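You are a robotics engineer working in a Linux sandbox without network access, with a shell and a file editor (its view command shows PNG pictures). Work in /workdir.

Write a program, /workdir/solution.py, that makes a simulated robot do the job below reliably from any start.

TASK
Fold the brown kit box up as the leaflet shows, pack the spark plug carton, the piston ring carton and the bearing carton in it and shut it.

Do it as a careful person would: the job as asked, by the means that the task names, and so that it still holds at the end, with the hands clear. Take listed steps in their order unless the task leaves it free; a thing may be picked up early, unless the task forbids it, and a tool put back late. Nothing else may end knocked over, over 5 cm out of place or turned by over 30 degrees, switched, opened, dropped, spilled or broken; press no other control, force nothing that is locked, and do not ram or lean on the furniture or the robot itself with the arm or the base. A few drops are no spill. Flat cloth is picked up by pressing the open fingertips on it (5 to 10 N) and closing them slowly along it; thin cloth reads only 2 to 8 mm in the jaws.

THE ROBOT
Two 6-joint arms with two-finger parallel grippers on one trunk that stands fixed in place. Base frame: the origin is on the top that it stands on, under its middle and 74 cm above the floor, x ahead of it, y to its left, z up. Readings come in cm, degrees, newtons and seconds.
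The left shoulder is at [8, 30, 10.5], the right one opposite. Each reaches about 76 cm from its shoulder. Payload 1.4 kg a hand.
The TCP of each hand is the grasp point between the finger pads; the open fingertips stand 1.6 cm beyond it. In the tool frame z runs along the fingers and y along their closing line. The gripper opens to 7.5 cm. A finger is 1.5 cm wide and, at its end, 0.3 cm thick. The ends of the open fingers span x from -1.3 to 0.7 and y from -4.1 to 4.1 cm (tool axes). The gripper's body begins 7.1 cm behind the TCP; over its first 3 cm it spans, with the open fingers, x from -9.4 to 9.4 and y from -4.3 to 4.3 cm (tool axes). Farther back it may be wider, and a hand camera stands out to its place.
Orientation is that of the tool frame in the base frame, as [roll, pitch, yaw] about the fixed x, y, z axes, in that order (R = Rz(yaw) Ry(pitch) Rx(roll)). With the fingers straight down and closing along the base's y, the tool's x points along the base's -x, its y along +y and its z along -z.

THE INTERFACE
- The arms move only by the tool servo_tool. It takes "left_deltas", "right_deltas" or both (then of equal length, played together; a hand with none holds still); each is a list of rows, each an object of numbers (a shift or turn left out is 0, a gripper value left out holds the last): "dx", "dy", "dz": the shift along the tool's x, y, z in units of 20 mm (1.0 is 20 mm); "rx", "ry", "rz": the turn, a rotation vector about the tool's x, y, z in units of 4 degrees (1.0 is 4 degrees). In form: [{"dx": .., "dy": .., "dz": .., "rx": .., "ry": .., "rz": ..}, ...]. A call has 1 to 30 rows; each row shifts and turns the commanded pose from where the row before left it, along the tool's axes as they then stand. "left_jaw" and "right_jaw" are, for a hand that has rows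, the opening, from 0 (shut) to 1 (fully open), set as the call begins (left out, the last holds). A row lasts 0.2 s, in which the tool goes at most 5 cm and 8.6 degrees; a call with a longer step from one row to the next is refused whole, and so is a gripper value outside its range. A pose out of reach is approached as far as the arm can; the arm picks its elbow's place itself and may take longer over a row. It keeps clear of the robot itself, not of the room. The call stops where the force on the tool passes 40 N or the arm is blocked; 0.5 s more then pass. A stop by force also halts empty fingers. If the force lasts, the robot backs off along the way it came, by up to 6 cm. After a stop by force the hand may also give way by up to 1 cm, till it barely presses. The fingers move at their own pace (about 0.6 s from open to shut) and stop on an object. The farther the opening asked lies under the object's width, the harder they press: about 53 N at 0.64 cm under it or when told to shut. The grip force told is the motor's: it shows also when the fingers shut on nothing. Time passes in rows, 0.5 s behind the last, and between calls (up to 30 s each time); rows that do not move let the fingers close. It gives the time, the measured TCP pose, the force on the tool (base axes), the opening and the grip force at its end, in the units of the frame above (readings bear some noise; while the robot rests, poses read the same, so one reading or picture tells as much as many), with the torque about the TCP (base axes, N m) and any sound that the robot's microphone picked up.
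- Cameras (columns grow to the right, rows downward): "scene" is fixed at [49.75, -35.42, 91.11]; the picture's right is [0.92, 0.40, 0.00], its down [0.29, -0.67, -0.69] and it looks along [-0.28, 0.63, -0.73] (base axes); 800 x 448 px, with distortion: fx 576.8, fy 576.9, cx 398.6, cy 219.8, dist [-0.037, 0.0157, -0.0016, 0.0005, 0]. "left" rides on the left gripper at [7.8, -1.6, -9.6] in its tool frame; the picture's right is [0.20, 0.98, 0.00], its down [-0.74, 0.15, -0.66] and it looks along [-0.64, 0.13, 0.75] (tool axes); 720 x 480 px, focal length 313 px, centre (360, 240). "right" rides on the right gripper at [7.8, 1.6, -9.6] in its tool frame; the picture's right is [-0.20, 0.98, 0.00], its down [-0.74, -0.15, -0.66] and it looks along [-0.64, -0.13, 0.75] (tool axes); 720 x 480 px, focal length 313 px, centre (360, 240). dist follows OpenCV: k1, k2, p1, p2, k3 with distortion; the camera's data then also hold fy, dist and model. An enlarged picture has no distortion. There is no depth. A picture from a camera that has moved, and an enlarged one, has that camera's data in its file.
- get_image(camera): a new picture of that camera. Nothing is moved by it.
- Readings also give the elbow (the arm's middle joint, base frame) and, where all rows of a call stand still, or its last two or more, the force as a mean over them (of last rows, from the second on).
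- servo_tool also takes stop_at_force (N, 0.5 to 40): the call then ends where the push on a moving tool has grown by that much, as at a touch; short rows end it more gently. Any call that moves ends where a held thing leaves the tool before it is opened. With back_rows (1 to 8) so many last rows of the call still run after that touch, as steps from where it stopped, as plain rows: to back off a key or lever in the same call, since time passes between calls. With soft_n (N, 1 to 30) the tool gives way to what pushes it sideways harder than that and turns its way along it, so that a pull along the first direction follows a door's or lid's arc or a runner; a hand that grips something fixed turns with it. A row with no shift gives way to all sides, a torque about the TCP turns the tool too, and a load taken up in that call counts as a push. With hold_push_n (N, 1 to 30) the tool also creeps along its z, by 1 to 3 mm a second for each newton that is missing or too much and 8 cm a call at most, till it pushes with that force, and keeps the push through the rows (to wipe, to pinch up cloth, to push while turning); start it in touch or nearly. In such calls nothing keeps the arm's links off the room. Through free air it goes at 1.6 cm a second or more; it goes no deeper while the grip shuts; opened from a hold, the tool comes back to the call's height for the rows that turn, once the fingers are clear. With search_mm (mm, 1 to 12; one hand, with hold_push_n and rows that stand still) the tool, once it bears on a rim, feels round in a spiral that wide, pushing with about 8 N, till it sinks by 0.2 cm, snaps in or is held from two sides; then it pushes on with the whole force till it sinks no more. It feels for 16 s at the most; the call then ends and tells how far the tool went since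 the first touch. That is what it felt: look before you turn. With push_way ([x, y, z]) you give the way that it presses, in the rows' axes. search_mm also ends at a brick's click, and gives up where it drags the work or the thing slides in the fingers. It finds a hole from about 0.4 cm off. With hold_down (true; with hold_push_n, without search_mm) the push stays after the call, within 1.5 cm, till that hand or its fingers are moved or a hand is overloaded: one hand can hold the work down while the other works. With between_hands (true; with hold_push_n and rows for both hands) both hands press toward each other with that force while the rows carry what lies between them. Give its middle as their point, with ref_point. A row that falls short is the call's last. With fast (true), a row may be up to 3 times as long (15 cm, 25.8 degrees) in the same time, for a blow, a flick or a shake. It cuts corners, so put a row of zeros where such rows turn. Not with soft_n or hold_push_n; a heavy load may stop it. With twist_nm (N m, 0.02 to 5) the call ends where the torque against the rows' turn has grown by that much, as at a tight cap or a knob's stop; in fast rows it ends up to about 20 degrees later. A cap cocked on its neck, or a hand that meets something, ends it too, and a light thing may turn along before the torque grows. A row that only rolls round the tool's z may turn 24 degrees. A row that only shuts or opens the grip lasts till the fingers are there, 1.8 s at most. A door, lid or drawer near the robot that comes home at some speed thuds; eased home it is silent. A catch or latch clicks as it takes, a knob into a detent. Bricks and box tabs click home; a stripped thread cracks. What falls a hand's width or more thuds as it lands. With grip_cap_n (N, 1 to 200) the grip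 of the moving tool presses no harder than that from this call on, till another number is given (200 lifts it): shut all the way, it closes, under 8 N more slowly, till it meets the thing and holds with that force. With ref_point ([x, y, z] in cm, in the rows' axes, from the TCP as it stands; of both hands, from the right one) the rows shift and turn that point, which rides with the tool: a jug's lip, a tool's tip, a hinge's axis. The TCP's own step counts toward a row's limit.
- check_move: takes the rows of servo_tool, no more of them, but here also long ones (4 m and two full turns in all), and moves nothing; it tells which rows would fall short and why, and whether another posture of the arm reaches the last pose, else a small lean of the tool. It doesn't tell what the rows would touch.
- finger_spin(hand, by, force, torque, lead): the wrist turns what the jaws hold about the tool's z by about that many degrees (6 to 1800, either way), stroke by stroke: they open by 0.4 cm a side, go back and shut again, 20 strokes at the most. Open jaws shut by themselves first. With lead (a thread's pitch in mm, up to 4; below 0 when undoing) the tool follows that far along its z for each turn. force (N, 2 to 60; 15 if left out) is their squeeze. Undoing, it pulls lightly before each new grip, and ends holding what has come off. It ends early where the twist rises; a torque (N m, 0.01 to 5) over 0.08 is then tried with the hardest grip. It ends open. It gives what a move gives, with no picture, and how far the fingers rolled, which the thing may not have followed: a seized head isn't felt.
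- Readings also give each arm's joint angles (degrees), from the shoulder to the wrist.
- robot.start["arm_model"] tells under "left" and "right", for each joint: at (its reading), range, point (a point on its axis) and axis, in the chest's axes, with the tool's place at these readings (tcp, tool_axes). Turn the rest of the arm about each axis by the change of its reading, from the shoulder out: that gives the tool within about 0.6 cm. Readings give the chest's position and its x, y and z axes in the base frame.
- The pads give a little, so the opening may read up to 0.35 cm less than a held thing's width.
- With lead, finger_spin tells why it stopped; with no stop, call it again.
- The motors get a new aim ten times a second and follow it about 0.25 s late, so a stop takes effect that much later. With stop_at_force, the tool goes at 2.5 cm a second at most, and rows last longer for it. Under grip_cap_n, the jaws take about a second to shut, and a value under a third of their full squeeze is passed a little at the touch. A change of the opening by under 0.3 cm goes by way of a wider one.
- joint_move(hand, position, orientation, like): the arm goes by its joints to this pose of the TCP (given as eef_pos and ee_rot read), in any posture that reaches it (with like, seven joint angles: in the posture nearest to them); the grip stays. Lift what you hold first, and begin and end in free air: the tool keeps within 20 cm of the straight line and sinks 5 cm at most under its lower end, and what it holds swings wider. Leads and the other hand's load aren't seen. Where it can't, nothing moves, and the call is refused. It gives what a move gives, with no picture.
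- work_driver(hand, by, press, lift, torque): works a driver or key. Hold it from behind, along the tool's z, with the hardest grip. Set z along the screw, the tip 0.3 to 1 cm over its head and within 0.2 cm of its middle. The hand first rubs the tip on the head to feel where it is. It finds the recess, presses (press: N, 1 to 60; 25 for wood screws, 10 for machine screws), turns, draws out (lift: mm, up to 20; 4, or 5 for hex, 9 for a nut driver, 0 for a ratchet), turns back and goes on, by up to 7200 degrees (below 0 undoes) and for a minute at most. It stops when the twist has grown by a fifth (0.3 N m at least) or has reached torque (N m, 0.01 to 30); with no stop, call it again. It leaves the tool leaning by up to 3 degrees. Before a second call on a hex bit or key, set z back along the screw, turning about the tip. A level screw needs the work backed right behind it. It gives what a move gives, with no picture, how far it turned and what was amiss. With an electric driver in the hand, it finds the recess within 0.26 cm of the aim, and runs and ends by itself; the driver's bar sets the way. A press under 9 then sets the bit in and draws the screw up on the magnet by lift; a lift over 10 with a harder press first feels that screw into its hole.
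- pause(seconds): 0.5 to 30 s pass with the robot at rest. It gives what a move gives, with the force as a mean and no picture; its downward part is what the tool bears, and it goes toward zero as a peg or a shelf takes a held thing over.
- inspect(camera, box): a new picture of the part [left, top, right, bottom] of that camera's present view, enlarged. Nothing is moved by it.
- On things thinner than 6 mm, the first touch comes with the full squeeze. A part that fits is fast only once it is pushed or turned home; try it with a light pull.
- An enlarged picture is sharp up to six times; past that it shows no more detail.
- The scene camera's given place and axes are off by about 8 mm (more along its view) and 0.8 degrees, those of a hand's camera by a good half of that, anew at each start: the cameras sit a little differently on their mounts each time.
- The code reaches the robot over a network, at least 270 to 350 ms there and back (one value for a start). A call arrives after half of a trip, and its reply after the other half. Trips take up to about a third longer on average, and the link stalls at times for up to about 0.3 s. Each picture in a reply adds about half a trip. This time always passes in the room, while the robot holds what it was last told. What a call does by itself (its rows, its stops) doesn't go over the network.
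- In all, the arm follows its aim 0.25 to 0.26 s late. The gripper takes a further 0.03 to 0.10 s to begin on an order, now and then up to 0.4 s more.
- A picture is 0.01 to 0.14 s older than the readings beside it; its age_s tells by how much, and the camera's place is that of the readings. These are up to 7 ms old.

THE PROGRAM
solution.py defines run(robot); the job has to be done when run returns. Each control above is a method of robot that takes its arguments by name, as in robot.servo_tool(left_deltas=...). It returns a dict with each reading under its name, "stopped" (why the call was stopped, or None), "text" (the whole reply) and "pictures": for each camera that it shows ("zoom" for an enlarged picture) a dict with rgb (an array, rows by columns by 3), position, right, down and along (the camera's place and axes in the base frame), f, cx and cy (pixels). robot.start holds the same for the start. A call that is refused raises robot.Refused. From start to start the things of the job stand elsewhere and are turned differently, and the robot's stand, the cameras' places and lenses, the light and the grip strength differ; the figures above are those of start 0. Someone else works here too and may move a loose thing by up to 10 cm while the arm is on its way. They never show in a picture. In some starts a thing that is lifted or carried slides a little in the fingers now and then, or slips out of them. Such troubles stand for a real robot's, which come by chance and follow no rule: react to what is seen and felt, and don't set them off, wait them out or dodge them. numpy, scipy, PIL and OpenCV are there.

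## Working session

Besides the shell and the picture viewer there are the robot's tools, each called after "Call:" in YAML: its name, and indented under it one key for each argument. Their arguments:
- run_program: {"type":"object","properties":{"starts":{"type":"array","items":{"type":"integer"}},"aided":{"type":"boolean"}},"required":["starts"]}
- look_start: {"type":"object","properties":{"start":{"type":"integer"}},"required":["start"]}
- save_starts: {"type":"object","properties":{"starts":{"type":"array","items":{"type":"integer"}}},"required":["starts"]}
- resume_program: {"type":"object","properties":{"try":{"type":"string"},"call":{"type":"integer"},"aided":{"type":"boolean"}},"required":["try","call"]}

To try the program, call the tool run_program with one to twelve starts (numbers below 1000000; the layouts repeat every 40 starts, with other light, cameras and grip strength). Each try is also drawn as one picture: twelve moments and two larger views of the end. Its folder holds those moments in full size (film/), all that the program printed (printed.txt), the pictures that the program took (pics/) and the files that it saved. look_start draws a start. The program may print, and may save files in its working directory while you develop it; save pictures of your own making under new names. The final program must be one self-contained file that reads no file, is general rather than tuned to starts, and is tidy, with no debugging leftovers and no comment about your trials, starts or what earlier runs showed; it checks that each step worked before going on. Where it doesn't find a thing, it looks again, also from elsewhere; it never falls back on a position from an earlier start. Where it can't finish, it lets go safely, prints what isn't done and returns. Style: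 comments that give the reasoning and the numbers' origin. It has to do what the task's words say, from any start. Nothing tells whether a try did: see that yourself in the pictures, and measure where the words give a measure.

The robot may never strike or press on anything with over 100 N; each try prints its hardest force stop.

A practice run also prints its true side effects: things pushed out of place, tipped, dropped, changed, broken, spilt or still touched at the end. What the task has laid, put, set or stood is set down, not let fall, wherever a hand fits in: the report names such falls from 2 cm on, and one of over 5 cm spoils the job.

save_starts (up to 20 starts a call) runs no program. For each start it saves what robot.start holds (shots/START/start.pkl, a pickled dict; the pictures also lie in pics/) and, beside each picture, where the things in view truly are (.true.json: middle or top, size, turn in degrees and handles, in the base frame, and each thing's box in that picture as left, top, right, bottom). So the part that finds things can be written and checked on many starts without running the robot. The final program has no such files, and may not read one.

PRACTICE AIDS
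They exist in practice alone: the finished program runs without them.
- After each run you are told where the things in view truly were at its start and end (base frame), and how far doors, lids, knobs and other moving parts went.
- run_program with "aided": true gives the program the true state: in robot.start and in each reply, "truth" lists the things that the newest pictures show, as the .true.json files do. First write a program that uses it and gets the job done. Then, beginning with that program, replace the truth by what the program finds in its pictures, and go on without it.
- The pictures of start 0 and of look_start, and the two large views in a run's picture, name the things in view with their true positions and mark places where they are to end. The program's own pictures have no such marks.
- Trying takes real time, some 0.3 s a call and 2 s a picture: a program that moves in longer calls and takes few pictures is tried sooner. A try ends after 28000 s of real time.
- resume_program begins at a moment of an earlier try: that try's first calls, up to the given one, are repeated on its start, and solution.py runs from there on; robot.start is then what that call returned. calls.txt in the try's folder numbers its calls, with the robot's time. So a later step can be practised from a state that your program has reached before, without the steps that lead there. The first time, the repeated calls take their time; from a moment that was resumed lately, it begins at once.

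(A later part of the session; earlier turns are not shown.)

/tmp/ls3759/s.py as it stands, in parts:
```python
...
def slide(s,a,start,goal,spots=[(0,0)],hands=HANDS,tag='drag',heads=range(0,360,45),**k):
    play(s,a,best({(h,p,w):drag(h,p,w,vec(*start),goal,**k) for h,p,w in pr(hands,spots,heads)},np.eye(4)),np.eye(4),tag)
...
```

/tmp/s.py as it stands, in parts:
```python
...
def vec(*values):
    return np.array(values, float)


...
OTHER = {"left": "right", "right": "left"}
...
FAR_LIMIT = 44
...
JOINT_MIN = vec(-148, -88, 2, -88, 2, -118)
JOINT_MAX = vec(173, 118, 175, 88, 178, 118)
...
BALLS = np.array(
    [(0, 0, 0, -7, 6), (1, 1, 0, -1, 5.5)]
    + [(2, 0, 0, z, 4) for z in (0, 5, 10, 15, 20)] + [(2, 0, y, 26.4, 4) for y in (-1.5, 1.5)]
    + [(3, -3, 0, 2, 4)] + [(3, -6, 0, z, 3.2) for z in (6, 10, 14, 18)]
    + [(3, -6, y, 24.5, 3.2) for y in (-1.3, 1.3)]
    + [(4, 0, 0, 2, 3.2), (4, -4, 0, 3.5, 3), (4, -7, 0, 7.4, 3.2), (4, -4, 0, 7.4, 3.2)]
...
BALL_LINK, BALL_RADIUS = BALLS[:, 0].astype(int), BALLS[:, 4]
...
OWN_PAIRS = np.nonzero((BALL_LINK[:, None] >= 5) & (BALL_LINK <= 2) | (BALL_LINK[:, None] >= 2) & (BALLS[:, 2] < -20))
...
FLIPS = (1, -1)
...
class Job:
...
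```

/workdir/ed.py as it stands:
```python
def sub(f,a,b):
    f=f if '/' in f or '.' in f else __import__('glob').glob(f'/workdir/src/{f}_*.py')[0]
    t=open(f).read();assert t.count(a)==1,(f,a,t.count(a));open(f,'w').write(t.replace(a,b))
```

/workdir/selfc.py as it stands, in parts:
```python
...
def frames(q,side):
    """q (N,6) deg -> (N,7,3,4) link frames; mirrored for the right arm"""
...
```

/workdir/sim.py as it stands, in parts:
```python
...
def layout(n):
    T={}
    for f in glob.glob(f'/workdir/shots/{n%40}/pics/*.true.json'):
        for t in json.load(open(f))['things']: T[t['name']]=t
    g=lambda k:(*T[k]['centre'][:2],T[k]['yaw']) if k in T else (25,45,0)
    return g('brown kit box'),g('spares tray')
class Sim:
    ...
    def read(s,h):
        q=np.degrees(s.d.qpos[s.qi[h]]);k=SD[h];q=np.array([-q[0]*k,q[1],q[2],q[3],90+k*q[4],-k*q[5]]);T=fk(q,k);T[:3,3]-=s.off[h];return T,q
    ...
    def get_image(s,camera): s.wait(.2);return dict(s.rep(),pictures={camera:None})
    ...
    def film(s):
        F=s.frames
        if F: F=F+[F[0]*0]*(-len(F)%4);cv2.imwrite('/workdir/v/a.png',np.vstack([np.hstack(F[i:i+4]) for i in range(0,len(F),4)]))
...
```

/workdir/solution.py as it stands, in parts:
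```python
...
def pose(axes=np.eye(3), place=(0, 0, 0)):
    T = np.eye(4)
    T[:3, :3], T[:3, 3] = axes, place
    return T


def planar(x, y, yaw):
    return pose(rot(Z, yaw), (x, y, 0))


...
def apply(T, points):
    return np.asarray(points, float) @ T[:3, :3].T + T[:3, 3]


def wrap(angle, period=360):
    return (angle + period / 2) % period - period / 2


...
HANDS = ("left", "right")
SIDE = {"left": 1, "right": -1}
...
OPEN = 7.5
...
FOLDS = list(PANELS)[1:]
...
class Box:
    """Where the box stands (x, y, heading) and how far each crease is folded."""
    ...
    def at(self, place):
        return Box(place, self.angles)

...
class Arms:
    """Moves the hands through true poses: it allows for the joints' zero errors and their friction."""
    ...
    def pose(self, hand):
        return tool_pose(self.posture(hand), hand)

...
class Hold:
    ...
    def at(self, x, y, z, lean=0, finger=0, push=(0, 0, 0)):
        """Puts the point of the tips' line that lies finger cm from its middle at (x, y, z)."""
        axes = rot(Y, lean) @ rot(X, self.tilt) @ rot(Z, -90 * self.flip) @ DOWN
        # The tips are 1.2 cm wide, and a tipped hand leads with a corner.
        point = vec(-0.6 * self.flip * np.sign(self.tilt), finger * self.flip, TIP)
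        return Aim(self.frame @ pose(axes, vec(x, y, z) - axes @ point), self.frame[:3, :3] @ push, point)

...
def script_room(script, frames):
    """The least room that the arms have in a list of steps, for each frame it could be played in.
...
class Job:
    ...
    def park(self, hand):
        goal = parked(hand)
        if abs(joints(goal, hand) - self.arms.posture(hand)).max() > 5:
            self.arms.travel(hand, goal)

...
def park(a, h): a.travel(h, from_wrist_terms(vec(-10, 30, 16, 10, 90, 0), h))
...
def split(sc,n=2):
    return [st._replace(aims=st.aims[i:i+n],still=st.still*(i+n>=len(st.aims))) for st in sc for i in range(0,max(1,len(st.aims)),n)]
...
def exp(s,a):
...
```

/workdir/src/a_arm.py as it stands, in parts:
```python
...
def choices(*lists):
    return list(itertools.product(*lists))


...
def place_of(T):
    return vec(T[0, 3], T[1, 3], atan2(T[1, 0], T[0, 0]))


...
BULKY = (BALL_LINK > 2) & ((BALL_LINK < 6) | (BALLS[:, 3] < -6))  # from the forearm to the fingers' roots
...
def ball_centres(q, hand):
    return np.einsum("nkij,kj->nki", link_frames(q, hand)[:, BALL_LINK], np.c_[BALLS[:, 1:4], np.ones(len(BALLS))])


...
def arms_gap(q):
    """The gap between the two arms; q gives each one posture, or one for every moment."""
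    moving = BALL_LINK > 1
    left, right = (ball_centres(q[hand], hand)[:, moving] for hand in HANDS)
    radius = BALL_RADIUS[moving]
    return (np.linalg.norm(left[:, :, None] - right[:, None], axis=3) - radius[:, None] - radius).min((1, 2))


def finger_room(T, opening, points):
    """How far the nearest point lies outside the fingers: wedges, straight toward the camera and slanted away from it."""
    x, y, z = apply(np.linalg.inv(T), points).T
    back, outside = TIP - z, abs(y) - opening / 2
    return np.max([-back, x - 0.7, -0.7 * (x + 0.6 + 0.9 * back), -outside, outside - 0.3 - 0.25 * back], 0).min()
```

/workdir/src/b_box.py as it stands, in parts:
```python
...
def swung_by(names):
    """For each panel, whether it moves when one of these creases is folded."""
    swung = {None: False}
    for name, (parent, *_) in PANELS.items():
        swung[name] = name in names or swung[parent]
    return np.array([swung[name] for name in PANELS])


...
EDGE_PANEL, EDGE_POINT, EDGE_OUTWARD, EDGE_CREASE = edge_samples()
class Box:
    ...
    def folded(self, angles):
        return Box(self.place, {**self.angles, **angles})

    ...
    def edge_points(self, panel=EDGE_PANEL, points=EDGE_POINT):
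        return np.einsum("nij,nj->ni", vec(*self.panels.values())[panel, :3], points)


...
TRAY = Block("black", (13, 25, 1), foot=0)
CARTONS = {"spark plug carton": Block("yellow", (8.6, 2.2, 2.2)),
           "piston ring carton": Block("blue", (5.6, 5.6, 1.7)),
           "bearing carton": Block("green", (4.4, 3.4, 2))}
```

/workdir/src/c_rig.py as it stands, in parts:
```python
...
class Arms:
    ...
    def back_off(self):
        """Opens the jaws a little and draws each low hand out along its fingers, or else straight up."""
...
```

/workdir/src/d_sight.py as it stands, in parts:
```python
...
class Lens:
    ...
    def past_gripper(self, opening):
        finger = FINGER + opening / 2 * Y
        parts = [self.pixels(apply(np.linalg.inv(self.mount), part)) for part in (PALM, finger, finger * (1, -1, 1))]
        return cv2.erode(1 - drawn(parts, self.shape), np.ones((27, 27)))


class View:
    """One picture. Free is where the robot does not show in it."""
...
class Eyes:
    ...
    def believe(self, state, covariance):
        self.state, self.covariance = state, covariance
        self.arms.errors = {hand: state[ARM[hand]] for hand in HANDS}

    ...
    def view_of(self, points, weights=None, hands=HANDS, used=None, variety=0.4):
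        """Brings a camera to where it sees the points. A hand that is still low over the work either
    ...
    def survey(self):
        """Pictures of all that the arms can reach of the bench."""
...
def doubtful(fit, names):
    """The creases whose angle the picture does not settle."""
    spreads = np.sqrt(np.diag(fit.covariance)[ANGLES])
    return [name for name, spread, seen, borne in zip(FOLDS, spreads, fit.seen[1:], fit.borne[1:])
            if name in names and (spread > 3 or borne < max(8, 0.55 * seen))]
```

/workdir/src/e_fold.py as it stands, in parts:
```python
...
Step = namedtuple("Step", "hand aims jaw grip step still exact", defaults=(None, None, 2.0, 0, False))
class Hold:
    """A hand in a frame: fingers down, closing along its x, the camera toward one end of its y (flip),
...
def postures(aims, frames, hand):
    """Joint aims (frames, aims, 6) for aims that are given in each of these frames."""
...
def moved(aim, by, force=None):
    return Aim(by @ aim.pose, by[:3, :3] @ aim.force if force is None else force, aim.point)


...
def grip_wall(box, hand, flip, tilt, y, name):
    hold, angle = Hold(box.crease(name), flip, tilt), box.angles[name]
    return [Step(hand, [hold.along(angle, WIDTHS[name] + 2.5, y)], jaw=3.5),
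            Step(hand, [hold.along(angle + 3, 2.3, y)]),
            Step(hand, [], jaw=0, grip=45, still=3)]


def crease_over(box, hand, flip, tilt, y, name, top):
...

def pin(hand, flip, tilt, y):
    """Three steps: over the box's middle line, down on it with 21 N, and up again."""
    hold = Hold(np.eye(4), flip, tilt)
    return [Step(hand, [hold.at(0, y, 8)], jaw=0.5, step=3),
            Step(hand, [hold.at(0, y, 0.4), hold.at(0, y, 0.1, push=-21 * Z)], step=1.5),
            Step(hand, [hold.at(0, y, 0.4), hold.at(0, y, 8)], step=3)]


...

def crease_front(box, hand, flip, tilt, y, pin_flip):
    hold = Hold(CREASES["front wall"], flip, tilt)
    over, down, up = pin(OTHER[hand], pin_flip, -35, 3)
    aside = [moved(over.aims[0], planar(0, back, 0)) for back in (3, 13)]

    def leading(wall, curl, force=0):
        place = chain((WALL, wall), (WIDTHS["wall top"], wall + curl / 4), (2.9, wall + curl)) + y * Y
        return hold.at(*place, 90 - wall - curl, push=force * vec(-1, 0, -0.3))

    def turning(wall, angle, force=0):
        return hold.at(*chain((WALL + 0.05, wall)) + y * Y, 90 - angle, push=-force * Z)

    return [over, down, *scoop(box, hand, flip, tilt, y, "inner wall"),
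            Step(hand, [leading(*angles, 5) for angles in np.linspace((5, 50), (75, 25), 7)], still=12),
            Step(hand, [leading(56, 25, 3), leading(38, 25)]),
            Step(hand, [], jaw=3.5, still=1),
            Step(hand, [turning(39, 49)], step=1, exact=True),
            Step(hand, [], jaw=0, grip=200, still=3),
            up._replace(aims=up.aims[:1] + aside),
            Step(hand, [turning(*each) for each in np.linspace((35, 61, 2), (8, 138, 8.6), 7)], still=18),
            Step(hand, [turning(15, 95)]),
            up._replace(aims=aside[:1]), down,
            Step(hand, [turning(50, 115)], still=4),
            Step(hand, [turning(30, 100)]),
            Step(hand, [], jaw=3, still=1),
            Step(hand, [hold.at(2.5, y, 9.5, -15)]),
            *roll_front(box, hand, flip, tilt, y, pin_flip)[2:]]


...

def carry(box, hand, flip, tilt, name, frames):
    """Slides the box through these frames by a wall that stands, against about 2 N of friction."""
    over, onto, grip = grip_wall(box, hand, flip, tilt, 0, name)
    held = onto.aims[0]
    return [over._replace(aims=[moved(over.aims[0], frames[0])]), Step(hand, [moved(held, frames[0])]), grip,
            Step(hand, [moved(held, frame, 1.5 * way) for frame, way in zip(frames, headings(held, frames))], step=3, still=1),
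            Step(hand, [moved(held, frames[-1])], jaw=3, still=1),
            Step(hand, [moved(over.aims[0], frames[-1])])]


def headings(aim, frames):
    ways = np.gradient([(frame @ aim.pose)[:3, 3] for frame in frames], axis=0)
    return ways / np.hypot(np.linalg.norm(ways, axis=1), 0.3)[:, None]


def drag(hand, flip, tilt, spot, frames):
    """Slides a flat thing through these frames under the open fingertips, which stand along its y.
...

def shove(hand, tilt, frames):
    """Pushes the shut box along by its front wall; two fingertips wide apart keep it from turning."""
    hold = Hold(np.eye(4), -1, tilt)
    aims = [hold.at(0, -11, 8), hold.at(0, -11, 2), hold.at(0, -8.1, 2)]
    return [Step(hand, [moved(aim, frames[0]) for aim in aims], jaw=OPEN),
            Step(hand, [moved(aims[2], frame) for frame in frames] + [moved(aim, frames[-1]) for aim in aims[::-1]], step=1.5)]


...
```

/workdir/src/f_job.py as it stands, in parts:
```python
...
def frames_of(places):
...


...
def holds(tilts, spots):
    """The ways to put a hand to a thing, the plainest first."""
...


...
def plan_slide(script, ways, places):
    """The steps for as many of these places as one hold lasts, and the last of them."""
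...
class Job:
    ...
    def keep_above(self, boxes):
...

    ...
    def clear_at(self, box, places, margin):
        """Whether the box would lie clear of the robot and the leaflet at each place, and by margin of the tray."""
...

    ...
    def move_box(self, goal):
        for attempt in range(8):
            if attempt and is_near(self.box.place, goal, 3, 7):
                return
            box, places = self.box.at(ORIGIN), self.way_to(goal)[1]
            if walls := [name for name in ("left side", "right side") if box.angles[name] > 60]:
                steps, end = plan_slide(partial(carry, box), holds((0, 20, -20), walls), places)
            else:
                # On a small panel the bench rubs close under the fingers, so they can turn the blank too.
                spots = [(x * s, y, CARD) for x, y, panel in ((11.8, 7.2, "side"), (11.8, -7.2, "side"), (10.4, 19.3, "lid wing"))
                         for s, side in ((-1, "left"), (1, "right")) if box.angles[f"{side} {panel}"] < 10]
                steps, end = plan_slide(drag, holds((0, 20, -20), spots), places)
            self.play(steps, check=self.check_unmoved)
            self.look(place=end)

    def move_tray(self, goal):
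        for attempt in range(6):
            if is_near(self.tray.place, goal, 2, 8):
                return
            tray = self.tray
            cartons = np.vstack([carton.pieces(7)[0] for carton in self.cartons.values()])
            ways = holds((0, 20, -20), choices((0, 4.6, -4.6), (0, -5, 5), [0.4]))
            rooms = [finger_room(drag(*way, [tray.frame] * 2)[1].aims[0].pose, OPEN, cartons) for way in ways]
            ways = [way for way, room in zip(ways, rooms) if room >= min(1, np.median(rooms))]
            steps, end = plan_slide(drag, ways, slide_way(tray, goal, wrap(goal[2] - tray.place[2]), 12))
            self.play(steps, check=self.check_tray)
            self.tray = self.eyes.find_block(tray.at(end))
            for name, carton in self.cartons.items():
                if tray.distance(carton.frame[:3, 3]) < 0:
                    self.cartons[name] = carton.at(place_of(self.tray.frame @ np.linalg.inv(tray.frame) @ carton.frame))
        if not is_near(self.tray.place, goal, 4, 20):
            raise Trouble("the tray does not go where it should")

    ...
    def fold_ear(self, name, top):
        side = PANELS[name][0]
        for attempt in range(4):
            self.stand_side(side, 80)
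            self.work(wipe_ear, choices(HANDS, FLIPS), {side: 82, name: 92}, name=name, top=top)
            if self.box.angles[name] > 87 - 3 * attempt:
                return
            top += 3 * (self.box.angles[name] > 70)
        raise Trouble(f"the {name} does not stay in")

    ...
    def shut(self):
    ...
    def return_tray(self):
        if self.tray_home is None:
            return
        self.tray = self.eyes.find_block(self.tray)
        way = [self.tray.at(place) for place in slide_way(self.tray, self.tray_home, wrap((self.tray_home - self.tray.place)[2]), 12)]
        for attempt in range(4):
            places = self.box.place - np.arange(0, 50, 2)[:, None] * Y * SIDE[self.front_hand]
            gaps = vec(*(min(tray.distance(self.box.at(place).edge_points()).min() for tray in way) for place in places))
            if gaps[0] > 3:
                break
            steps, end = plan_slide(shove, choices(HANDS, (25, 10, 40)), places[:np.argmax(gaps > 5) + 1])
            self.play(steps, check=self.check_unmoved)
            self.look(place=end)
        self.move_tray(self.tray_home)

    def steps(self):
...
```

```bash
cd /workdir && ls runs/049_start2 runs/049_start2/pics | head -24; df -h . | tail -1; du -sh runs; head -5 runs/049_start2/calls.txt | cut -c1-200
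cat > src/dev.py <<'E'


# ---- development only
import pickle, builtins, time, traceback, base64, types
np.set_printoptions(precision=1, suppress=True, linewidth=200)
P = globals().get('P', {})
_out = []
def print(*a):
    if not _out: _out.append(open('out.txt', 'w'))
    builtins.print(*a, file=_out[0], flush=True)
short = lambda n: ''.join(w[0] for w in n.split()) if n != 'lid' else n
fm = lambda v, d=1: str(np.round(v, d).tolist()).replace(' ', '').replace('.0,', ',').replace('.0]', ']')
class Spy:
    def __init__(s, robot):
        s.r, s.start, s.Refused, s.truth, s.log, s.local, s.fresh, s.looks = robot, robot.start, robot.Refused, {}, [], type(robot).__name__ == 'Sim', {}, []
        s.note('start', robot.start, {})
    n = property(lambda s: len(s.log) - 1 + P.get('call', 0))
    def note(s, name, r, k):
        if 'left_eef_pos' in r: s.last = r
        s.now = {t['name'].replace('brown kit box ', ''): t for t in r.get('truth', [])}; s.truth.update(s.now); s.fresh.update(s.now)
        s.log.append(dict(name=name, read={k: v for k, v in s.last.items() if k not in ('pictures', 'truth', 'text')}, truth=s.now, pics={c: {k: v for k, v in (p or {}).items() if k != 'rgb'} for c, p in r['pictures'].items()}))
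        extra = [l for l in r['text'].split('\n') if l and not l.startswith(('clock', 'left_', 'right_', 'chest', 'left joints', 'right joints', 'stops so'))]
        if extra and name == 'servo_tool': print('  !', s.n, [e[:160] for e in extra])
        return r
    def __getattr__(s, name): return lambda **k: s.note(name, getattr(s.r, name)(**k), k)
    G = np.eye(4)
    def place(s, n): t = s.truth[n]; return place_of(s.G @ planar(*t['centre'][:2], t['yaw']))
    def box(s): return Box(s.place('brown kit box'), {n: s.truth[n]['now'] for n in FOLDS if n in s.truth})
NAMES = dict(black='spares tray', yellow='spark plug carton', blue='piston ring carton', green='bearing carton')
class DevEyes(Eyes):
    def picture(e, hand):
        v = super().picture(hand); v.n = e.s.n; v.read = e.s.log[-1]['read']; v.truth = e.s.now; return v
    def match(e, view, guesses, names, spreads=(0, 12)):
        rec = dict(n=view.n, hand=view.hand, state=e.state.copy(), cov=e.covariance.copy(), guesses=[(g.place, g.angles) for g in guesses], names=list(names), spreads=spreads, read=view.read, grey=view.grey, truth=view.truth, G=e.s.G)
        f = super().match(view, guesses, names, spreads)
        if not e.__dict__.get('quiet'):
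            e.s.looks.append(dict(rec, fit=f and (f.box.place, f.box.angles, f.state))); e.tags.append(view.hand[0] + ('%d/%d' % (100 * f.borne.sum() / f.seen.sum(), f.seen.sum()) + '?' * len(doubtful(f, names)) if f else '-'))
        return f
    def search_box(e, box, views):
        e.quiet = 1; b = super().search_box(box, views); e.quiet = 0; print(e.s.n, 'search', fm(b.place)); return b
    def judge(e, b, tag, names):
        s = e.s; o = [s.n, tag, *e.tags, fm(b.place)]; e.tags = []; bad = False
        if 'brown kit box' in s.fresh:
            t = s.box(); d = b.place - t.place; d[2] = wrap(d[2]); o += ['d' + fm(d)]; bad = np.hypot(*d[:2]) > (1.2 if s.G[0, 3] else 2.5) or abs(d[2]) > 4
            for n in FOLDS:
                if n in s.fresh:
                    m = abs(b.angles[n] - t.angles[n])
                    if n in names or m > 5: o += ['%s=%.0f(%.0f)' % (short(n), b.angles[n], t.angles[n])]
                    bad |= m > (40 if n in ('wall top', 'inner wall') else 14)
            if bad:
                o += ['WRONG']
                if P.get('fix'): b = Box(t.place, {**b.angles, **{n: t.angles[n] for n in FOLDS if n in s.fresh}})
        else: o += ['%s=%.0f' % (short(n), b.angles[n]) for n in names]
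        if tag == 'look' or names or bad: print(*o)
        return b
    def find_box(e, guesses, names=(), count=1):
        e.s.fresh = {}; e.tags = []
        try: b = super().find_box(guesses, names, count)
        except Trouble as t:
            print('LOST', t, *e.tags)
            if not P.get('fix'): raise
            b = guesses[0]
        return e.judge(b, 'look', names)
    def glance(e, hand, box, names=()):
        e.s.fresh = {}; e.tags = []; b = super().glance(hand, box, names)
        if not b: print(e.s.n, 'GLANCE fails')
        return b and (e.judge(b, 'glance', names) if names else b)
class TrueEyes(DevEyes):
    def picture(e, hand):
        e.s.get_image(camera=hand); v = View.__new__(View); v.lens = e.lenses[hand]; v.camera = e.arms.pose(hand) @ v.lens.mount; v.free = v.lens.past_gripper(OPEN); return v
    def find_box(e, guesses, names=(), count=1):
        e.tags = []; used = {}
        for k in range(min(count, 2)): e.view_of(guesses[0].edge_points()[EDGE_CREASE == 0][::5], swung_by(names)[EDGE_PANEL[EDGE_CREASE == 0][::5]] + .15, [HANDS[k]] if count > 1 else HANDS, used)
        b = e.s.box(); print(e.s.n, 'look', fm(b.place), *['%s=%.0f' % (short(n), b.angles[n]) for n in names]); return b
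    def glance(e, hand, box, names=()): return e.s.box()
    def find_all(e):
        e.survey(); return e.s.box(), TRAY.at(e.s.place('spares tray')), {n: c.at(e.s.place(n)) for n, c in CARTONS.items()}
class DevJob(Job):
    def make_room(j, script, ways, outcome):
        t = time.time(); w = super().make_room(script, ways, outcome); f = getattr(script, 'func', script)
        print(j.s.n, '>', f.__name__, short(getattr(script, 'keywords', {}).get('name', '')), *w, 'room %.1f' % script_room(script(j.box.at(ORIGIN), *w), [j.box.frame])[0]); return w
    def move_box(j, goal): print(j.s.n, 'move box to', fm(goal)); super().move_box(goal)
    def move_tray(j, goal): print(j.s.n, 'move tray to', fm(goal)); super().move_tray(goal)
    def look(j, *a, **k):
        super().look(*a, **k); j.keep()
    def keep(j):
        e = j.eyes; j.kept[j.s.n] = dict(state=e.state.copy(), cov=e.covariance.astype('f4'), greys=dict(e.greys), lenses={h: vars(l) for h, l in e.lenses.items()}, box=(j.box.place, j.box.angles), tray=j.tray.place, home=j.tray_home, front=j.front_hand, cartons={n: c.place for n, c in j.cartons.items()}, G=j.s.G, step=j.step)
_spot, _run = spot, run
def run(robot):
    global spot, sag
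    s = Spy(robot); K = P.get('kept') and pickle.loads(base64.b64decode(P['kept']))
    if s.local: sag = lambda q: 0
    a = Arms(s); E = TrueEyes if s.local else DevEyes
    if s.local or K:
        s.start = dict(s.start, pictures={h: dict(rgb=np.zeros((480, 720, 3)), f=313, cx=360, cy=240, position=apply(a.sent[h], (7.8, -1.6 * SIDE[h], -9.6)), **{k: a.sent[h][:3, :3] @ v for k, v in dict(right=(.2 * SIDE[h], .98, 0), down=(-.74, .15 * SIDE[h], -.66), along=(-.64, .13 * SIDE[h], .75)).items()}) for h in HANDS})
    e = E(a); j = DevJob(a, e); e.s = j.s = s; e.tags = []; j.kept = {}
    def spot(view, block, spread, *least):
        n = NAMES[block.colour]; f = block.at(s.place(n)) if s.local else _spot(view, block, spread, *least); d = ''
        if f and n in s.now and not s.local: d = f.place - s.place(n); d[2] = wrap(d[2], 90 if block.colour == 'blue' else 180); d = 'd' + fm(d)
        print(s.n, 'spot', block.colour, fm(f.place) if f else 'NONE', d, *(['z', s.now[n]['centre'][2], s.now[n].get('tilt', '')] if n in s.now else [])); return f
    if K:
        e.believe(K['state'], K['cov'].astype(float) + 1e-6 * np.eye(59)); e.greys = K['greys']; e.first_pictures = {h: [0] * 7 for h in HANDS}
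        for h in HANDS: vars(e.lenses[h]).update(K['lenses'][h])
        j.box, j.tray, j.tray_home, j.front_hand, s.G = Box(*K['box']), TRAY.at(K['tray']), K['home'], K['front'], K['G']; j.cartons = {n: CARTONS[n].at(p) for n, p in K['cartons'].items()}; j.keep_above([j.box])
    elif P.get('first'):
        j.box, j.tray, j.cartons = e.find_all(); j.front_hand = 'left' if j.tray.place[1] > j.box.place[1] else 'right'
    try:
        j.step = P.get('first', K['step'] if K else 0)
        if 'exp' in globals(): exp(s, a, j)
        for j.step, (name, step) in list(enumerate(j.steps()))[j.step:P.get('last', 99) + 1]:
            print('==', j.step, name, 'call', s.n, 'clock', round(s.last['clock'])); step()
            if j.step == 0 and 'brown kit box' in s.truth and not s.local: s.G = j.box.frame @ np.linalg.inv(s.box().frame); print('errors', fm(e.state[:18]), fm(e.state[18:36]))
            if s.local and s.r.__dict__.get('clicked'): s.r.d.eq_active[-3:] = True
        print('DONE')
    except Exception as t:
        print('TROUBLE', t if isinstance(t, Trouble) else traceback.format_exc()); a.back_off()
    finally:
        if not s.local: pickle.dump(dict(log=s.log, looks=s.looks, kept=j.kept, lenses={h: vars(l) for h, l in e.lenses.items()}, call=P.get('call', 0)), open('log.pkl', 'wb'))
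    for h in HANDS:
        with suppress(Trouble): a.park(h)
    s.get_image(camera='scene')
    print('END clock', round(s.last['clock']), *['%s=%.0f' % (short(k), t['now']) for k, t in s.truth.items() if 'now' in t])
E
cat > mk <<'E'
#!/bin/bash
# mk 'P dict' [exp.py] [out]: development build;  mk final
cd /workdir
if [ "$1" = final ]; then cat src/[a-g]_*.py > solution.py; else (cat src/[a-g]_*.py; echo "P = {**globals().get('P', {}), **dict($1)}"; cat src/dev.py ${2:-/dev/null}) > ${3:-solution.py}; fi
E
cat > lj.py <<'E'
"""lj.py LAYOUTS [k=v ...]: the whole job on the replica; logs in /tmp/lj/N/out.txt"""
import sys,os,runpy,subprocess,time,multiprocessing as mp
os.environ['OMP_NUM_THREADS']=os.environ['OPENBLAS_NUM_THREADS']='1'
sys.path.insert(0,'/workdir');import sim
P={k:eval(v) for k,v in (a.split('=',1) for a in sys.argv[2:])}
S=f'/tmp/lj{os.getpid()}.py';subprocess.run(['/workdir/mk','',P.get('x','/dev/null'),S])
def one(n):
    d=f'/tmp/lj/{n}';os.makedirs(d,exist_ok=True);os.chdir(d);t=time.time()
    b,tr=sim.layout(n)
    if tr==(25,45,0): tr=(26,b[1]+35,40)
    g=runpy.run_path(S,dict(P=dict(P,n=n),Sim=sim.Sim));r=g['setup']() if 'setup' in g else sim.Sim(b,tr,err=P.get('err',0),seed=n);g['run'](r);r.film()
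    L=open('out.txt').read();return f'{n} {time.time()-t:.0f}s '+' '.join(f'{k}:{L.count(k)}' for k in('move box',' > ','Backing','TOUCH','TIGHT') if k in L)+' '+' '.join(l for l in L.split('\n') if l.startswith(('DONE','TROUBLE','END','RES')))
N=eval(sys.argv[1])
with mp.Pool(2,maxtasksperchild=1) as p:
    for o in p.imap(one,N): print(o,flush=True)
E
python3 lj.py [15,7]; cat /tmp/lj/15/out.txt | cut -c1-200
```

```text
runs/049_start2:
calls.txt
film
film.png
log.pkl
out.txt
pics
printed.txt
solution.py

runs/049_start2/pics:
000_left.json
000_left.png
000_right.json
000_right.png
000_scene.json
000_scene.png
002_left.json
002_left.png
005_right.json
005_right.png
008_left.json
008_left.png
011_right.json
/dev/vda        252G  3.1G   79G   4% /
1.5G	runs
1 5.0 s servo_tool
2 5.3 s get_image
3 9.6 s servo_tool
4 9.9 s get_image
5 16.0 s servo_tool
15 51s  TROUBLE the tray does not go where it should END clock 106 lfe=0 lbe=-0 ls=0 llw=-0 rfe=0 rbe=-0 rs=0 rlw=-0 iw=0 wt=0 fw=-0 lf=0 lid=0 bw=-0
7 55s  TROUBLE the tray does not go where it should END clock 104 lfe=0 lbe=-0 ls=0 llw=-0 rfe=0 rbe=-0 rs=0 rlw=-0 iw=0 wt=0 fw=-0 lf=0 lid=0 bw=-0
== 0 find the things and make room call 0 clock 0
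13 move tray to [29.5,31,90]
15 spot black [31.7,26.5,13]  z -0.0 0
20 spot black [31.6,27.6,14]  z -0.0 0
22 spot black [31.6,27.6,14]  z -0.0 0
27 spot black [31.8,27.7,15]  z -0.0 0
29 spot black [31.8,27.7,15]  z -0.0 0
34 spot black [31.8,27.7,16]  z -0.0 0
36 spot black [31.8,27.7,16]  z -0.0 0
41 spot black [31.8,27.7,17]  z -0.0 0
43 spot black [31.8,27.7,17]  z -0.0 0
48 spot black [31.8,27.8,18]  z -0.0 0
50 spot black [31.8,27.8,18]  z -0.0 0
55 spot black [31.7,27.8,19]  z -0.0 0
TROUBLE the tray does not go where it should
END clock 106 lfe=0 lbe=-0 ls=0 llw=-0 rfe=0 rbe=-0 rs=0 rlw=-0 iw=0 wt=0 fw=-0 lf=0 lid=0 bw=-0
```

```bash
cd /workdir && python3 - <<'E'
from ed import sub
t=open('src/e_fold.py').read();i=t.index('def carry(');j=t.index('def headings')
t=t[:i]+'''def slide(gripping, frames):
    """Takes hold of a thing in three steps and slides it through these frames, against 1 to 2 N of friction."""
    over, onto, grip = gripping
    hand, held = onto.hand, onto.aims[-1]
    return [step._replace(aims=[moved(aim, frames[0]) for aim in step.aims]) for step in gripping] + [
        Step(hand, [moved(held, frame, 1.5 * way) for frame, way in zip(frames, headings(held, frames))], step=2.5, still=1),
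        Step(hand, [moved(held, frames[-1], 0 * Z)], jaw=3, still=1),
        Step(hand, [moved(over.aims[0], frames[-1])])]


def slide_box(box, hand, flip, tilt, name, frames):
    return slide(grip_wall(box, hand, flip, tilt, 0, name), frames)


def slide_tray(hand, flip, tilt, spot, frames):
    """The rim stands only 6 mm over the tray's floor, so the inner fingertip rests on that as the jaws shut."""
    hold = Hold(planar(*spot), flip, tilt)
    return slide([Step(hand, [hold.at(0, 0, 4)], jaw=3.2),
                  Step(hand, [hold.at(0, 0, 0.35, push=-4 * Z)], step=1.2),
                  Step(hand, [], jaw=0, grip=200, still=3)], frames)


'''+t[j:]
open('src/e_fold.py','w').write(t)
sub('f','partial(carry, box)','partial(slide_box, box)')
sub('f','''            ways = holds((0, 20, -20), choices((0, 4.6, -4.6), (0, -5, 5), [0.4]))
            rooms = [finger_room(drag(*way, [tray.frame] * 2)[1].aims[0].pose, OPEN, cartons) for way in ways]
            ways = [way for way, room in zip(ways, rooms) if room >= min(1, np.median(rooms))]
            steps, end = plan_slide(drag, ways,''','''            ways = holds((0, 12, -12), choices((6.3, -6.3), (0, -7, 7), [0]) + choices([0], (12.3, -12.3), [90]))
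            rooms = [finger_room(slide_tray(*way, [tray.frame] * 2)[1].aims[0].pose, 3.2, cartons) for way in ways]
            ways = [way for way, room in zip(ways, rooms) if room >= min(0.6, np.median(rooms))]
            steps, end = plan_slide(slide_tray, ways,''')
E
timeout 570 python3 lj.py [15,7]; cat /tmp/lj/15/out.txt | cut -c1-200
```

```text
15 74s move box:2  > :5 TROUBLE the inner wall does not come off the bench END clock 176 lfe=0 lbe=0 ls=0 llw=0 rfe=0 rbe=0 rs=0 rlw=0 iw=1 wt=-0 fw=0 lf=0 lid=-0 bw=0
7 102s move box:7  > :1 TROUBLE there is no room for the arms END clock 249 lfe=0 lbe=0 ls=0 llw=0 rfe=0 rbe=0 rs=-0 rlw=0 iw=1 wt=-0 fw=0 lf=0 lid=-0 bw=0
== 0 find the things and make room call 0 clock 0
13 move tray to [29.5,31,90]
15 spot black [31.7,26.5,13]  z -0.0 0
23 spot black [29.1,31,89]  z -0.0 0
25 look [27,-10.2,138]
25 move box to [24,0,180]
31 look [24.1,-0.1,-178]
34 look [24.1,-0.1,-178]
== 1 raise the sides call 34 clock 59
34 move box to [24,-21,190]
40 look [25.8,-18,-179]
46 look [24,-20.5,-171]
46 > pinch_up iw right 1 0 0 room 3.0
55 look [24.4,-21.8,-172] iw=1
55 > pinch_up iw right 1 0 0 room 3.2
64 look [24.7,-22.5,-172] iw=-0
64 > pinch_up iw right 1 0 0 room 3.2
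73 look [24.9,-23.1,-173] iw=-0
73 > pinch_up iw right 1 0 0 room 3.3
82 look [25.2,-24.2,-174] iw=0
82 > pinch_up iw right 1 0 0 room 3.4
91 look [25.6,-25.2,-175] iw=1
TROUBLE the inner wall does not come off the bench
END clock 176 lfe=0 lbe=0 ls=0 llw=0 rfe=0 rbe=0 rs=0 rlw=0 iw=1 wt=-0 fw=0 lf=0 lid=-0 bw=0
```

```bash
cd /workdir && cat > st.py <<'E'
import subprocess,sys,time
exec(subprocess.run('cat src/[a-f]_*.py',shell=True,capture_output=True,text=True).stdout)
xs=np.arange(16,33,2);ys=np.arange(-21,22,3);yaws=np.arange(-90,91,10)
J=Job(None,None);J.tray=TRAY.at((29.5,-31,90));J.front_hand='right'
def smap(b,script,ways,outcome={}):
    t=time.time();Pl=vec(*[(x,y,w) for y,w,x in choices(ys,yaws,xs)]);ok=J.clear_at(b,Pl,4.5)&J.clear_at(b.folded(outcome),Pl,4.5);r=np.full(len(Pl),-9.)
    r[ok]=np.max([script_room(script(b,*w),frames_of(Pl[ok])) for w in ways],0).clip(-8,9);r=r.reshape(len(ys),len(yaws),-1).max(2)
    return [''.join(' ' if v==-9 else '.' if v<1 else str(int(v)) for v in l) for l in r]
def show(**M):
    print('   ',*['%-20s'%k for k in M])
    for i,y in enumerate(ys): print('%3d'%y,*[m[i]+'|' for m in M.values()])
def why(script,place):
    held={};o=[]
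    for n,(h,aims,*_) in enumerate(script):
        if not aims: continue
        q=postures(aims,[planar(*place)],h)[0];c=ball_centres(q,h);i,j=OWN_PAIRS;own=np.linalg.norm(c[:,i]-c[:,j],axis=2)-BALL_RADIUS[i]-BALL_RADIUS[j]
        jm=np.minimum(q-JOINT_MIN,JOINT_MAX-q)/4;a,k=np.unravel_index(jm.argmin(),jm.shape);o.append((jm.min(),f's{n}.{a} q{k+1}={q[a,k]:.0f}'))
        a,k=np.unravel_index(own.argmin(),own.shape);o.append((own.min(),f's{n}.{a} own{BALLS[i[k],:4].astype(int)}{BALLS[j[k],:4].astype(int)}'))
        by=FAR_LIMIT+3.5+.6*c[...,2]-c[...,0]-BALL_RADIUS;a,k=np.unravel_index(by.argmin(),by.shape);o.append((by.min(),f's{n}.{a} far{c[a,k].round()}'))
        o.append(((q[:,2].min()-14)**2/510,f's{n} stretch'))
        if OTHER[h] in held: o.append((arms_gap({h:q,OTHER[h]:held[OTHER[h]]}).min(),f's{n} gap'))
        held[h]=q[-1]
    print(place,'; '.join('%.1f %s'%v for v in sorted(o)[:3]))
flat=Box(ORIGIN);up=flat.folded({'left side':89,'right side':89,'inner wall':24});ears=up.folded({n:92 for n in FOLDS if 'ear' in n});locked=ears.folded({'front wall':90,'wall top':90,'inner wall':90});winged=locked.folded({'left lid wing':92,'right lid wing':92,'lid flap':62})
if __name__=='__main__':
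    PW=holds((0,-10,10),(0,-3,3));CW=holds((0,-20,20),(0,-3,3))
    pc=lambda b,n,top,k=1:{short(n)+'_pinch':smap(b,partial(pinch_up,name=n),[w for w in PW if k or not w[3]]),short(n)+'_crease':smap(b.folded({n:24}),partial(crease_over,name=n,top=top),[w for w in CW if k or not w[3]],{n:90})}
    short=lambda n:''.join(w[0] for w in n.split())
    show(iw=smap(flat,partial(pinch_up,name='inner wall'),PW),**pc(flat,'left side',155),**pc(flat,'right side',155))
    show(**{short(n):smap(up,partial(wipe_ear,name=n,top=146),choices(HANDS,FLIPS)) for n in FOLDS if 'ear' in n},front=smap(ears,crease_front,[('right',-1,t,y,f) for t,y,f in choices((10,0,20),(-2,0),FLIPS)]))
    show(**pc(locked,'left lid wing',158,0),**pc(locked,'right lid wing',158,0),**pc(locked,'lid flap',112),lid=smap(winged,shut_lid,choices(['left'],FLIPS,(0,20,-20),FLIPS,(0,20,-20))))
E
time python3 st.py; head -12 /tmp/lj/7/out.txt
```

```text
    iw                   ls_pinch             ls_crease            rs_pinch             rs_crease           
-21                    |                    |                    |                    |                    |
-18                    |                    |                    |                    |                    |
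-15                    |                    |                    |                    |                    |
-12                    |                    |                    |                    |                    |
 -9                    |                    |                    |                    |                    |
 -6                    |                    |                    |                    |                    |
 -3                 321|                 .11|                 ...|                 1..|                 ...|
  0     .1..11222333221|     .111212211.....|        ....... ....|     13322222332221.|     ...............|
  3     .....1122222211|     .1.122222111...|        ....... ....|     122222333332221|     ...............|
  6     .......11121112|     1.1122233211111|        ............|     111222333333222|     ...............|
  9     ...11...1111122|     ....12233322211|        ............|     111222333333322|     ...............|
 12     ..1111111111122|     ....12233332222|        .... .......|     112222333333332|     ...............|
 15     ..1221111111222|     ....11233333332|        ....  ......|     222222333333332|     ...............|
 18     .12322211111222|     .....1223333333|         ...    ....|     122222233333333|     ...............|
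 21     .23332222212222|     ......123333333|         ...     ...|     222222223333333|     ...............|
    lfe                  lbe                  rfe                  rbe                  front               
-21                    |                    |                    |                    |                    |
-18                    |                    |                    |                    |                    |
-15                    |                    |                    |                    |                    |
-12                    |                    |                    |                    |                    |
 -9                   .|                   .|                   .|                   .|                   .|
 -6                 ...|                 ...|                 ...|                 ...|                 ...|
 -3                ....|                ....|                ....|                2...|                ....|
  0       .1.332.......|       .133323......|       .4444........|       .144444211...|       .............|
  3        12331.......|        3332.1......|        4444........|        244444......|       .............|
  6        .3331.......|        3331..1.....|        4444........|        234443......|        ............|
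  9        .3332.......|        .131..21....|        4444........|        134433......|        ............|
 12        .3333.......|        ..22...1....|        34441.......|        .23332......|        ............|
 15        .3333.......|        ...2........|        33441.......|        ..1322......|        ............|
 18        .3333. .....|        ...1.. .....|        2333.. .....|        ...221 .....|        ............|
 21        .23331   ...|        ......   ...|        2233..   ...|        ....1.   ...|        ............|
    llw_pinch            llw_crease           rlw_pinch            rlw_crease           lf_pinch             lf_crease            lid                 
-21                    |                    |                    |                    |                    |                    |                    |
-18                    |                    |                    |                    |                    |                    |                    |
-15                    |                    |                    |                    |                    |                    |                    |
-12          2         |          .         |          2         |          .         |          1         |          5         |          3         |
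 -9       .112222    ..|       .......    . |       .122333    ..|       .......    . |       222211.    ..|       5555533    .1| ..    ..332..      |
 -6      ..111222......|      ......... ....|      ..122233321...|      ..............|      2332221111....|      55555411......| ..  ....231.... .  |
 -3       .1111232.....|       ........  ...|       .122223332...|       .............|       332222111....|       555541.......| ...  ...231....  . |
  0       .11.1123.....|       .........  ..|       .1222233221..|       .............|       33322211.....|    .  555551. .....| .......1222.....  .|
  3     111.1....11....|     ............ ..|     ...11222211.1..|     ...............|     2333332211.....|    .13455552    ...| ........221.. .    |
  6     1111.1.....1...|     ............ ..|     .1111222.....1.|     ...............|     233333322......|    ..2455541.   .2.| .........2...      |
  9     22111..........|     ........ ......|     11111122......1|     .............  |     233333321......|    ..1235543   ..21| .........11..      |
 12     221111.........|     ........ ......|     111111121......|     .............  |     223333331......|     ..1235431  ..11|     ......1..      |
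 15       1111.........|       ......  .....|       1122112......|       ...........  |       2333332......|       .12442   ...1|      ........      |
 18        2111........|        .....   ....|        122211......|        ..........  |        233332......|        .13422   ...|       .......      |
 21        2211.......1|        .....    ...|        1222212.....|        ..........  |        2233331.....|        ..1332   ...|       .......      |
== 0 find the things and make room call 0 clock 0
13 move tray to [29.5,-31,90]
15 spot black [23.6,-26.9,7]  z -0.0 0
23 spot black [28.9,-31.2,89]  z -0.0 0
25 look [15.9,6.9,-94]
25 move box to [24,0,0]
32 look [23.3,4.2,-18]
38 look [23.2,3.9,-17]
44 look [23.1,3.8,-17]
50 look [23.1,3.7,-16]
56 look [23.1,3.5,-16]
62 look [23,3.4,-15]
real	1m11.133s
user	1m7.761s
sys	0m3.307s
```

```bash
cd /workdir && python3 - <<'E'
from ed import sub
sub('st.py',"""        o.append(((q[:,2]""","""        ab=(c[...,2]-BALL_RADIUS+1)[:,BULKY];a,k=np.unravel_index(ab.argmin(),ab.shape);o.append((ab.min(),f's{n}.{a} low{BALLS[BULKY][k,:4].astype(int)}'))
        o.append(((q[:,2]""")
E
cat > /tmp/a.py <<'E'
exec(open('st.py').read().split("if __name__")[0])
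un=lambda s:[st._replace(aims=[a._replace(force=0*Z) for a in st.aims]) for st in s]
s=crease_over(flat.folded({'right side':24}),'right',1,0,0,'right side',155)
for f in FLIPS:
  s=crease_over(flat.folded({'right side':24}),'right',f,0,0,'right side',155);why(s,(26,0,0));why(un(s),(26,0,0))
for f in FLIPS:
  for p in((24,0,0),(22,-3,10),(24,2,-20)):
    s=crease_front(ears,'right',-1,10,-2,f);why(s,p);why(un(s),p)
E
python3 /tmp/a.py; git -C . status 2>/dev/null | head -1; grep -n "above" old/src6/a_arm.py
```

```text
(26, 0, 0) -9.2 s0.0 q4=125; -8.2 s3.0 q4=121; -8.2 s1.1 q4=121
(26, 0, 0) -9.2 s0.0 q4=125; -8.5 s3.0 q4=122; -8.2 s1.1 q4=121
(26, 0, 0) -8.3 s0.0 q4=121; -7.4 s1.0 q4=117; -7.3 s3.0 q4=117
(26, 0, 0) -8.3 s0.0 q4=121; -7.6 s3.0 q4=118; -7.4 s1.0 q4=117
(24, 0, 0) -1.1 s15 gap; 0.0 s28 gap; 0.1 s24 gap
(24, 0, 0) -4.0 s15 gap; -1.3 s24 gap; -0.2 s11.6 q4=89
(22, -3, 10) -0.3 s3.0 own[  6   8  -2 -11][ 1  1  0 -1]; 0.2 s24 gap; 0.3 s15 gap
(22, -3, 10) -3.1 s15 gap; -0.3 s3.0 own[  6   8  -2 -11][ 1  1  0 -1]; 0.2 s24 gap
(24, 2, -20) -1.5 s15 gap; -0.9 s24 gap; -0.2 s11.6 q4=89
(24, 2, -20) -2.6 s11.6 q4=98; -1.6 s15 gap; -0.3 s24 gap
(24, 0, 0) -3.6 s1.1 q6=132; -3.6 s14.1 q6=132; -3.6 s0.0 q6=132
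(24, 0, 0) -3.6 s0.0 q6=132; -3.6 s1.0 q6=132; -3.6 s10.0 q6=132
(22, -3, 10) -9.6 s1.1 q6=156; -9.6 s14.1 q6=156; -9.6 s0.0 q6=156
(22, -3, 10) -9.6 s0.0 q6=156; -9.6 s1.0 q6=156; -9.6 s10.0 q6=156
(24, 2, -20) -2.3 s24 gap; -0.8 s25 gap; -0.6 s28 gap
(24, 2, -20) -2.6 s11.6 q4=98; -2.5 s15 gap; -0.8 s24 gap
186:    above = (centres[..., 2] - BALL_RADIUS + 1)[:, BULKY]
187:    room[fit] = np.minimum(room[fit], np.c_[own, beyond, above].min(1))
```

```bash
cd /workdir && python3 - <<'E'
from ed import sub
sub('e','def pin(hand, flip, tilt, y):','def pin(hand, flip, tilt, y, lean=0, x=0):')
sub('e','''    return [Step(hand, [hold.at(0, y, 8)], jaw=0.5, step=3),
            Step(hand, [hold.at(0, y, 0.4), hold.at(0, y, 0.1, push=-21 * Z)], step=1.5),
            Step(hand, [hold.at(0, y, 0.4), hold.at(0, y, 8)], step=3)]''','''    over, touch, press = (hold.at(x, y, z, lean, push=-force * Z) for z, force in ((8, 0), (0.4, 0), (0.1, 21)))
    return [Step(hand, [over], jaw=0.5, step=3), Step(hand, [touch, press], step=1.5), Step(hand, [touch, over], step=3)]''')
t=open('src/e_fold.py').read()
t=t.replace('pin(OTHER[hand], pin_flip, -35, 3)','pin(OTHER[hand], *pinning)').replace('pin_flip','pinning');open('src/e_fold.py','w').write(t)
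sub('e','def shove(hand, tilt, frames):','def shove(hand, flip, frames):')
sub('e','hold = Hold(np.eye(4), -1, tilt)','hold = Hold(np.eye(4), flip, 35 - 10 * flip)')
sub('f','choices(HANDS, (25, 10, 40))','choices(HANDS, FLIPS)')
E
cat > /tmp/a.py <<'E'
exec(open('st.py').read().split("if __name__")[0])
import multiprocessing as mp
Pl=vec(*choices(range(20,33,3),(-1,3,7),range(-30,31,10)));Pl=Pl[J.clear_at(ears,Pl,4)];F=frames_of(Pl);pts=ears.edge_points();pts=pts[pts[:,2]>1]
def one(w):
    t,y,p=w;r=script_room(crease_front(ears,'right',-1,t,y,p),F);return (round(r.max(),1),(r>.7).sum(),w,Pl[r.argmax()],round(finger_room(pin('left',*p)[1].aims[0].pose,.5,pts),1))
W=choices((0,10,20,30),(-2,2),choices([1],(-25,-35),[2.5],(0,-15,-30),(0,-3)))
with mp.Pool(2) as p: R=p.map(one,W)
for r in sorted(R,key=lambda r:-r[0]-r[1]/20)[:14]: print(*r)
un=lambda s:[st._replace(aims=[a._replace(force=0*Z) for a in st.aims]) for st in s]
for n,h,f,p in(('right side','right',1,(18,3,-20)),('right side','left',-1,(18,3,-30)),('left side','left',1,(26,3,30)),('left side','right',1,(26,3,-30))):
  s=crease_over(flat.folded({n:24}),h,f,0,0,n,155);why(s,p);why(un(s),p)
E
OMP_NUM_THREADS=1 python3 /tmp/a.py; grep -h "goal\|look" runs/034*/out.txt runs/043*/out.txt | cut -c1-90
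```

```text
0.5 0 (0, -2, (1, -35, 2.5, -30, 0)) [20. -1. 30.] -0.6
0.4 0 (0, 2, (1, -35, 2.5, -30, 0)) [20. -1. 30.] -0.6
0.4 0 (20, -2, (1, -35, 2.5, -15, -3)) [26. -1. 30.] -0.1
0.4 0 (20, 2, (1, -35, 2.5, -15, -3)) [32. -1. 10.] -0.1
0.4 0 (30, -2, (1, -35, 2.5, -30, -3)) [29. -1. 10.] -0.6
0.4 0 (30, 2, (1, -35, 2.5, -30, -3)) [29. -1. 10.] -0.6
0.3 0 (10, -2, (1, -35, 2.5, -30, 0)) [29. -1. 20.] -0.6
0.3 0 (10, -2, (1, -35, 2.5, -30, -3)) [29. -1. 10.] -0.6
0.3 0 (10, 2, (1, -35, 2.5, -30, 0)) [29. -1. 20.] -0.6
0.3 0 (10, 2, (1, -35, 2.5, -30, -3)) [26. -1. 30.] -0.6
0.3 0 (20, -2, (1, -35, 2.5, -30, 0)) [26.  3. 10.] -0.6
0.3 0 (20, 2, (1, -35, 2.5, -30, 0)) [26.  3. 10.] -0.6
0.3 0 (30, 2, (1, -35, 2.5, -15, -3)) [26. -1. 30.] -0.1
0.2 0 (0, 2, (1, -35, 2.5, -15, 0)) [29. -1. 20.] 0.4
(18, 3, -20) -14.8 s4.3 q6=-177; -14.7 s3.6 q6=-177; -12.4 s5.0 q6=167
(18, 3, -20) -14.8 s4.3 q6=-177; -14.7 s3.6 q6=-177; -12.4 s5.0 q6=167
(18, 3, -30) -9.9 s0.0 q4=128; -8.8 s1.0 q4=123; -7.0 s2.0 q4=116
(18, 3, -30) -9.9 s0.0 q4=128; -8.8 s1.0 q4=123; -7.0 s2.0 q4=116
(26, 3, 30) -14.9 s4.4 q6=177; -14.6 s3.5 q6=176; -14.0 s5.0 q6=-174
(26, 3, 30) -14.9 s4.4 q6=177; -14.6 s3.5 q6=176; -14.0 s5.0 q6=-174
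(26, 3, -30) -6.4 s0.0 q4=114; -3.2 s1.0 q4=101; -1.0 s3.0 q4=92
(26, 3, -30) -6.4 s0.0 q4=114; -3.2 s1.0 q4=101; -1.1 s3.0 q4=93
3 look | [28.1,-6.9,0.2] 0.0  ls=73 rs=74 
goal [28. -7. 20.] [4.76] here -0.6
11 look | [27.6,-6.8,0.2] 20.0  ls=76 rs=73 
22 look | [27.3,-7.1,0.2] 20.0  ls=89 lbe=-16 rs=73 lfe=-16 
33 look | [26.5,-7.4,0.2] 19.0  ls=88 lbe=-16 rbe=-24 rs=90 rfe=-24 
3 look | [29.8,-4.8,0.2] 18.0  llw=23 wt=81 lbe=81 rs=91 ls=89 iw=98 rbe=82 
goal [ 28.  17. 160.] [2.36] here -0.1
10 look | [27.8,17.2,0.2] 159.0  llw=23 wt=81 lbe=81 rs=91 ls=91 iw=98 rbe=82 
20 look | [28.0,17.0,0.2] 158.0  llw=93 wt=81 lbe=81 iw=98 ls=91 rbe=82 
goal [ 30.  14. 170.] [4.12] here 0.0
28 look | [29.0,14.4,0.2] 169.0  llw=93 wt=81 lbe=81 rs=91 ls=91 iw=98 rbe=82 
36 look | [28.8,14.4,0.2] 170.0  llw=93 wt=81 lbe=81 rs=91 iw=98 rlw=23 fw=90 
goal [  22.   14. -150.] [1.91] here -0.3
44 look | [20.8,14.2,0.2] -151.0  llw=93 wt=81 lbe=81 rs=91 ls=92 iw=98 rlw=23 rbe=82 
53 look | [19.9,13.1,0.2] -151.0  llw=93 wt=81 lbe=80 rs=91 ls=91 iw=98 rlw=92 rbe=82 
61 look | [19.9,13.2,0.2] -151.0  llw=93 wt=81 lbe=80 ls=91 lf=27 rlw=92 rbe=82 fw=90 
70 look | [19.2,13.6,0.2] -151.0  llw=93 wt=81 lbe=80 ls=91 lf=64 rlw=92 rbe=82 fw=90 
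goal [  26.   14. -170.] [3.72] here -1.4
77 look | [24.8,13.5,0.2] -170.0  llw=93 wt=81 lbe=80 rs=91 ls=92 iw=98 lf=64 rlw=92 rbe=8
85 look | [24.3,17.2,0.2] -161.0  llw=93 wt=81 lbe=82 rs=91 iw=98 ls=91 lf=64 rlw=92 rbe=8
goal [  26.   17. -170.] [3.69] here 0.7
93 look | [24.7,16.9,0.2] -169.0  llw=93 wt=81 lbe=82 rs=91 ls=92 iw=98 lf=64 rlw=92 rbe=8
101 look | [24.1,20.2,0.2] -178.0  llw=93 wt=81 lbe=82 rs=91 iw=98 ls=91 lf=60 rlw=92 rbe=
106 look | [24.1,20.2,0.2] -178.0  llw=93 wt=81 lbe=82 rs=91 iw=98 ls=91 lf=60 rbe=84 fw=9
```

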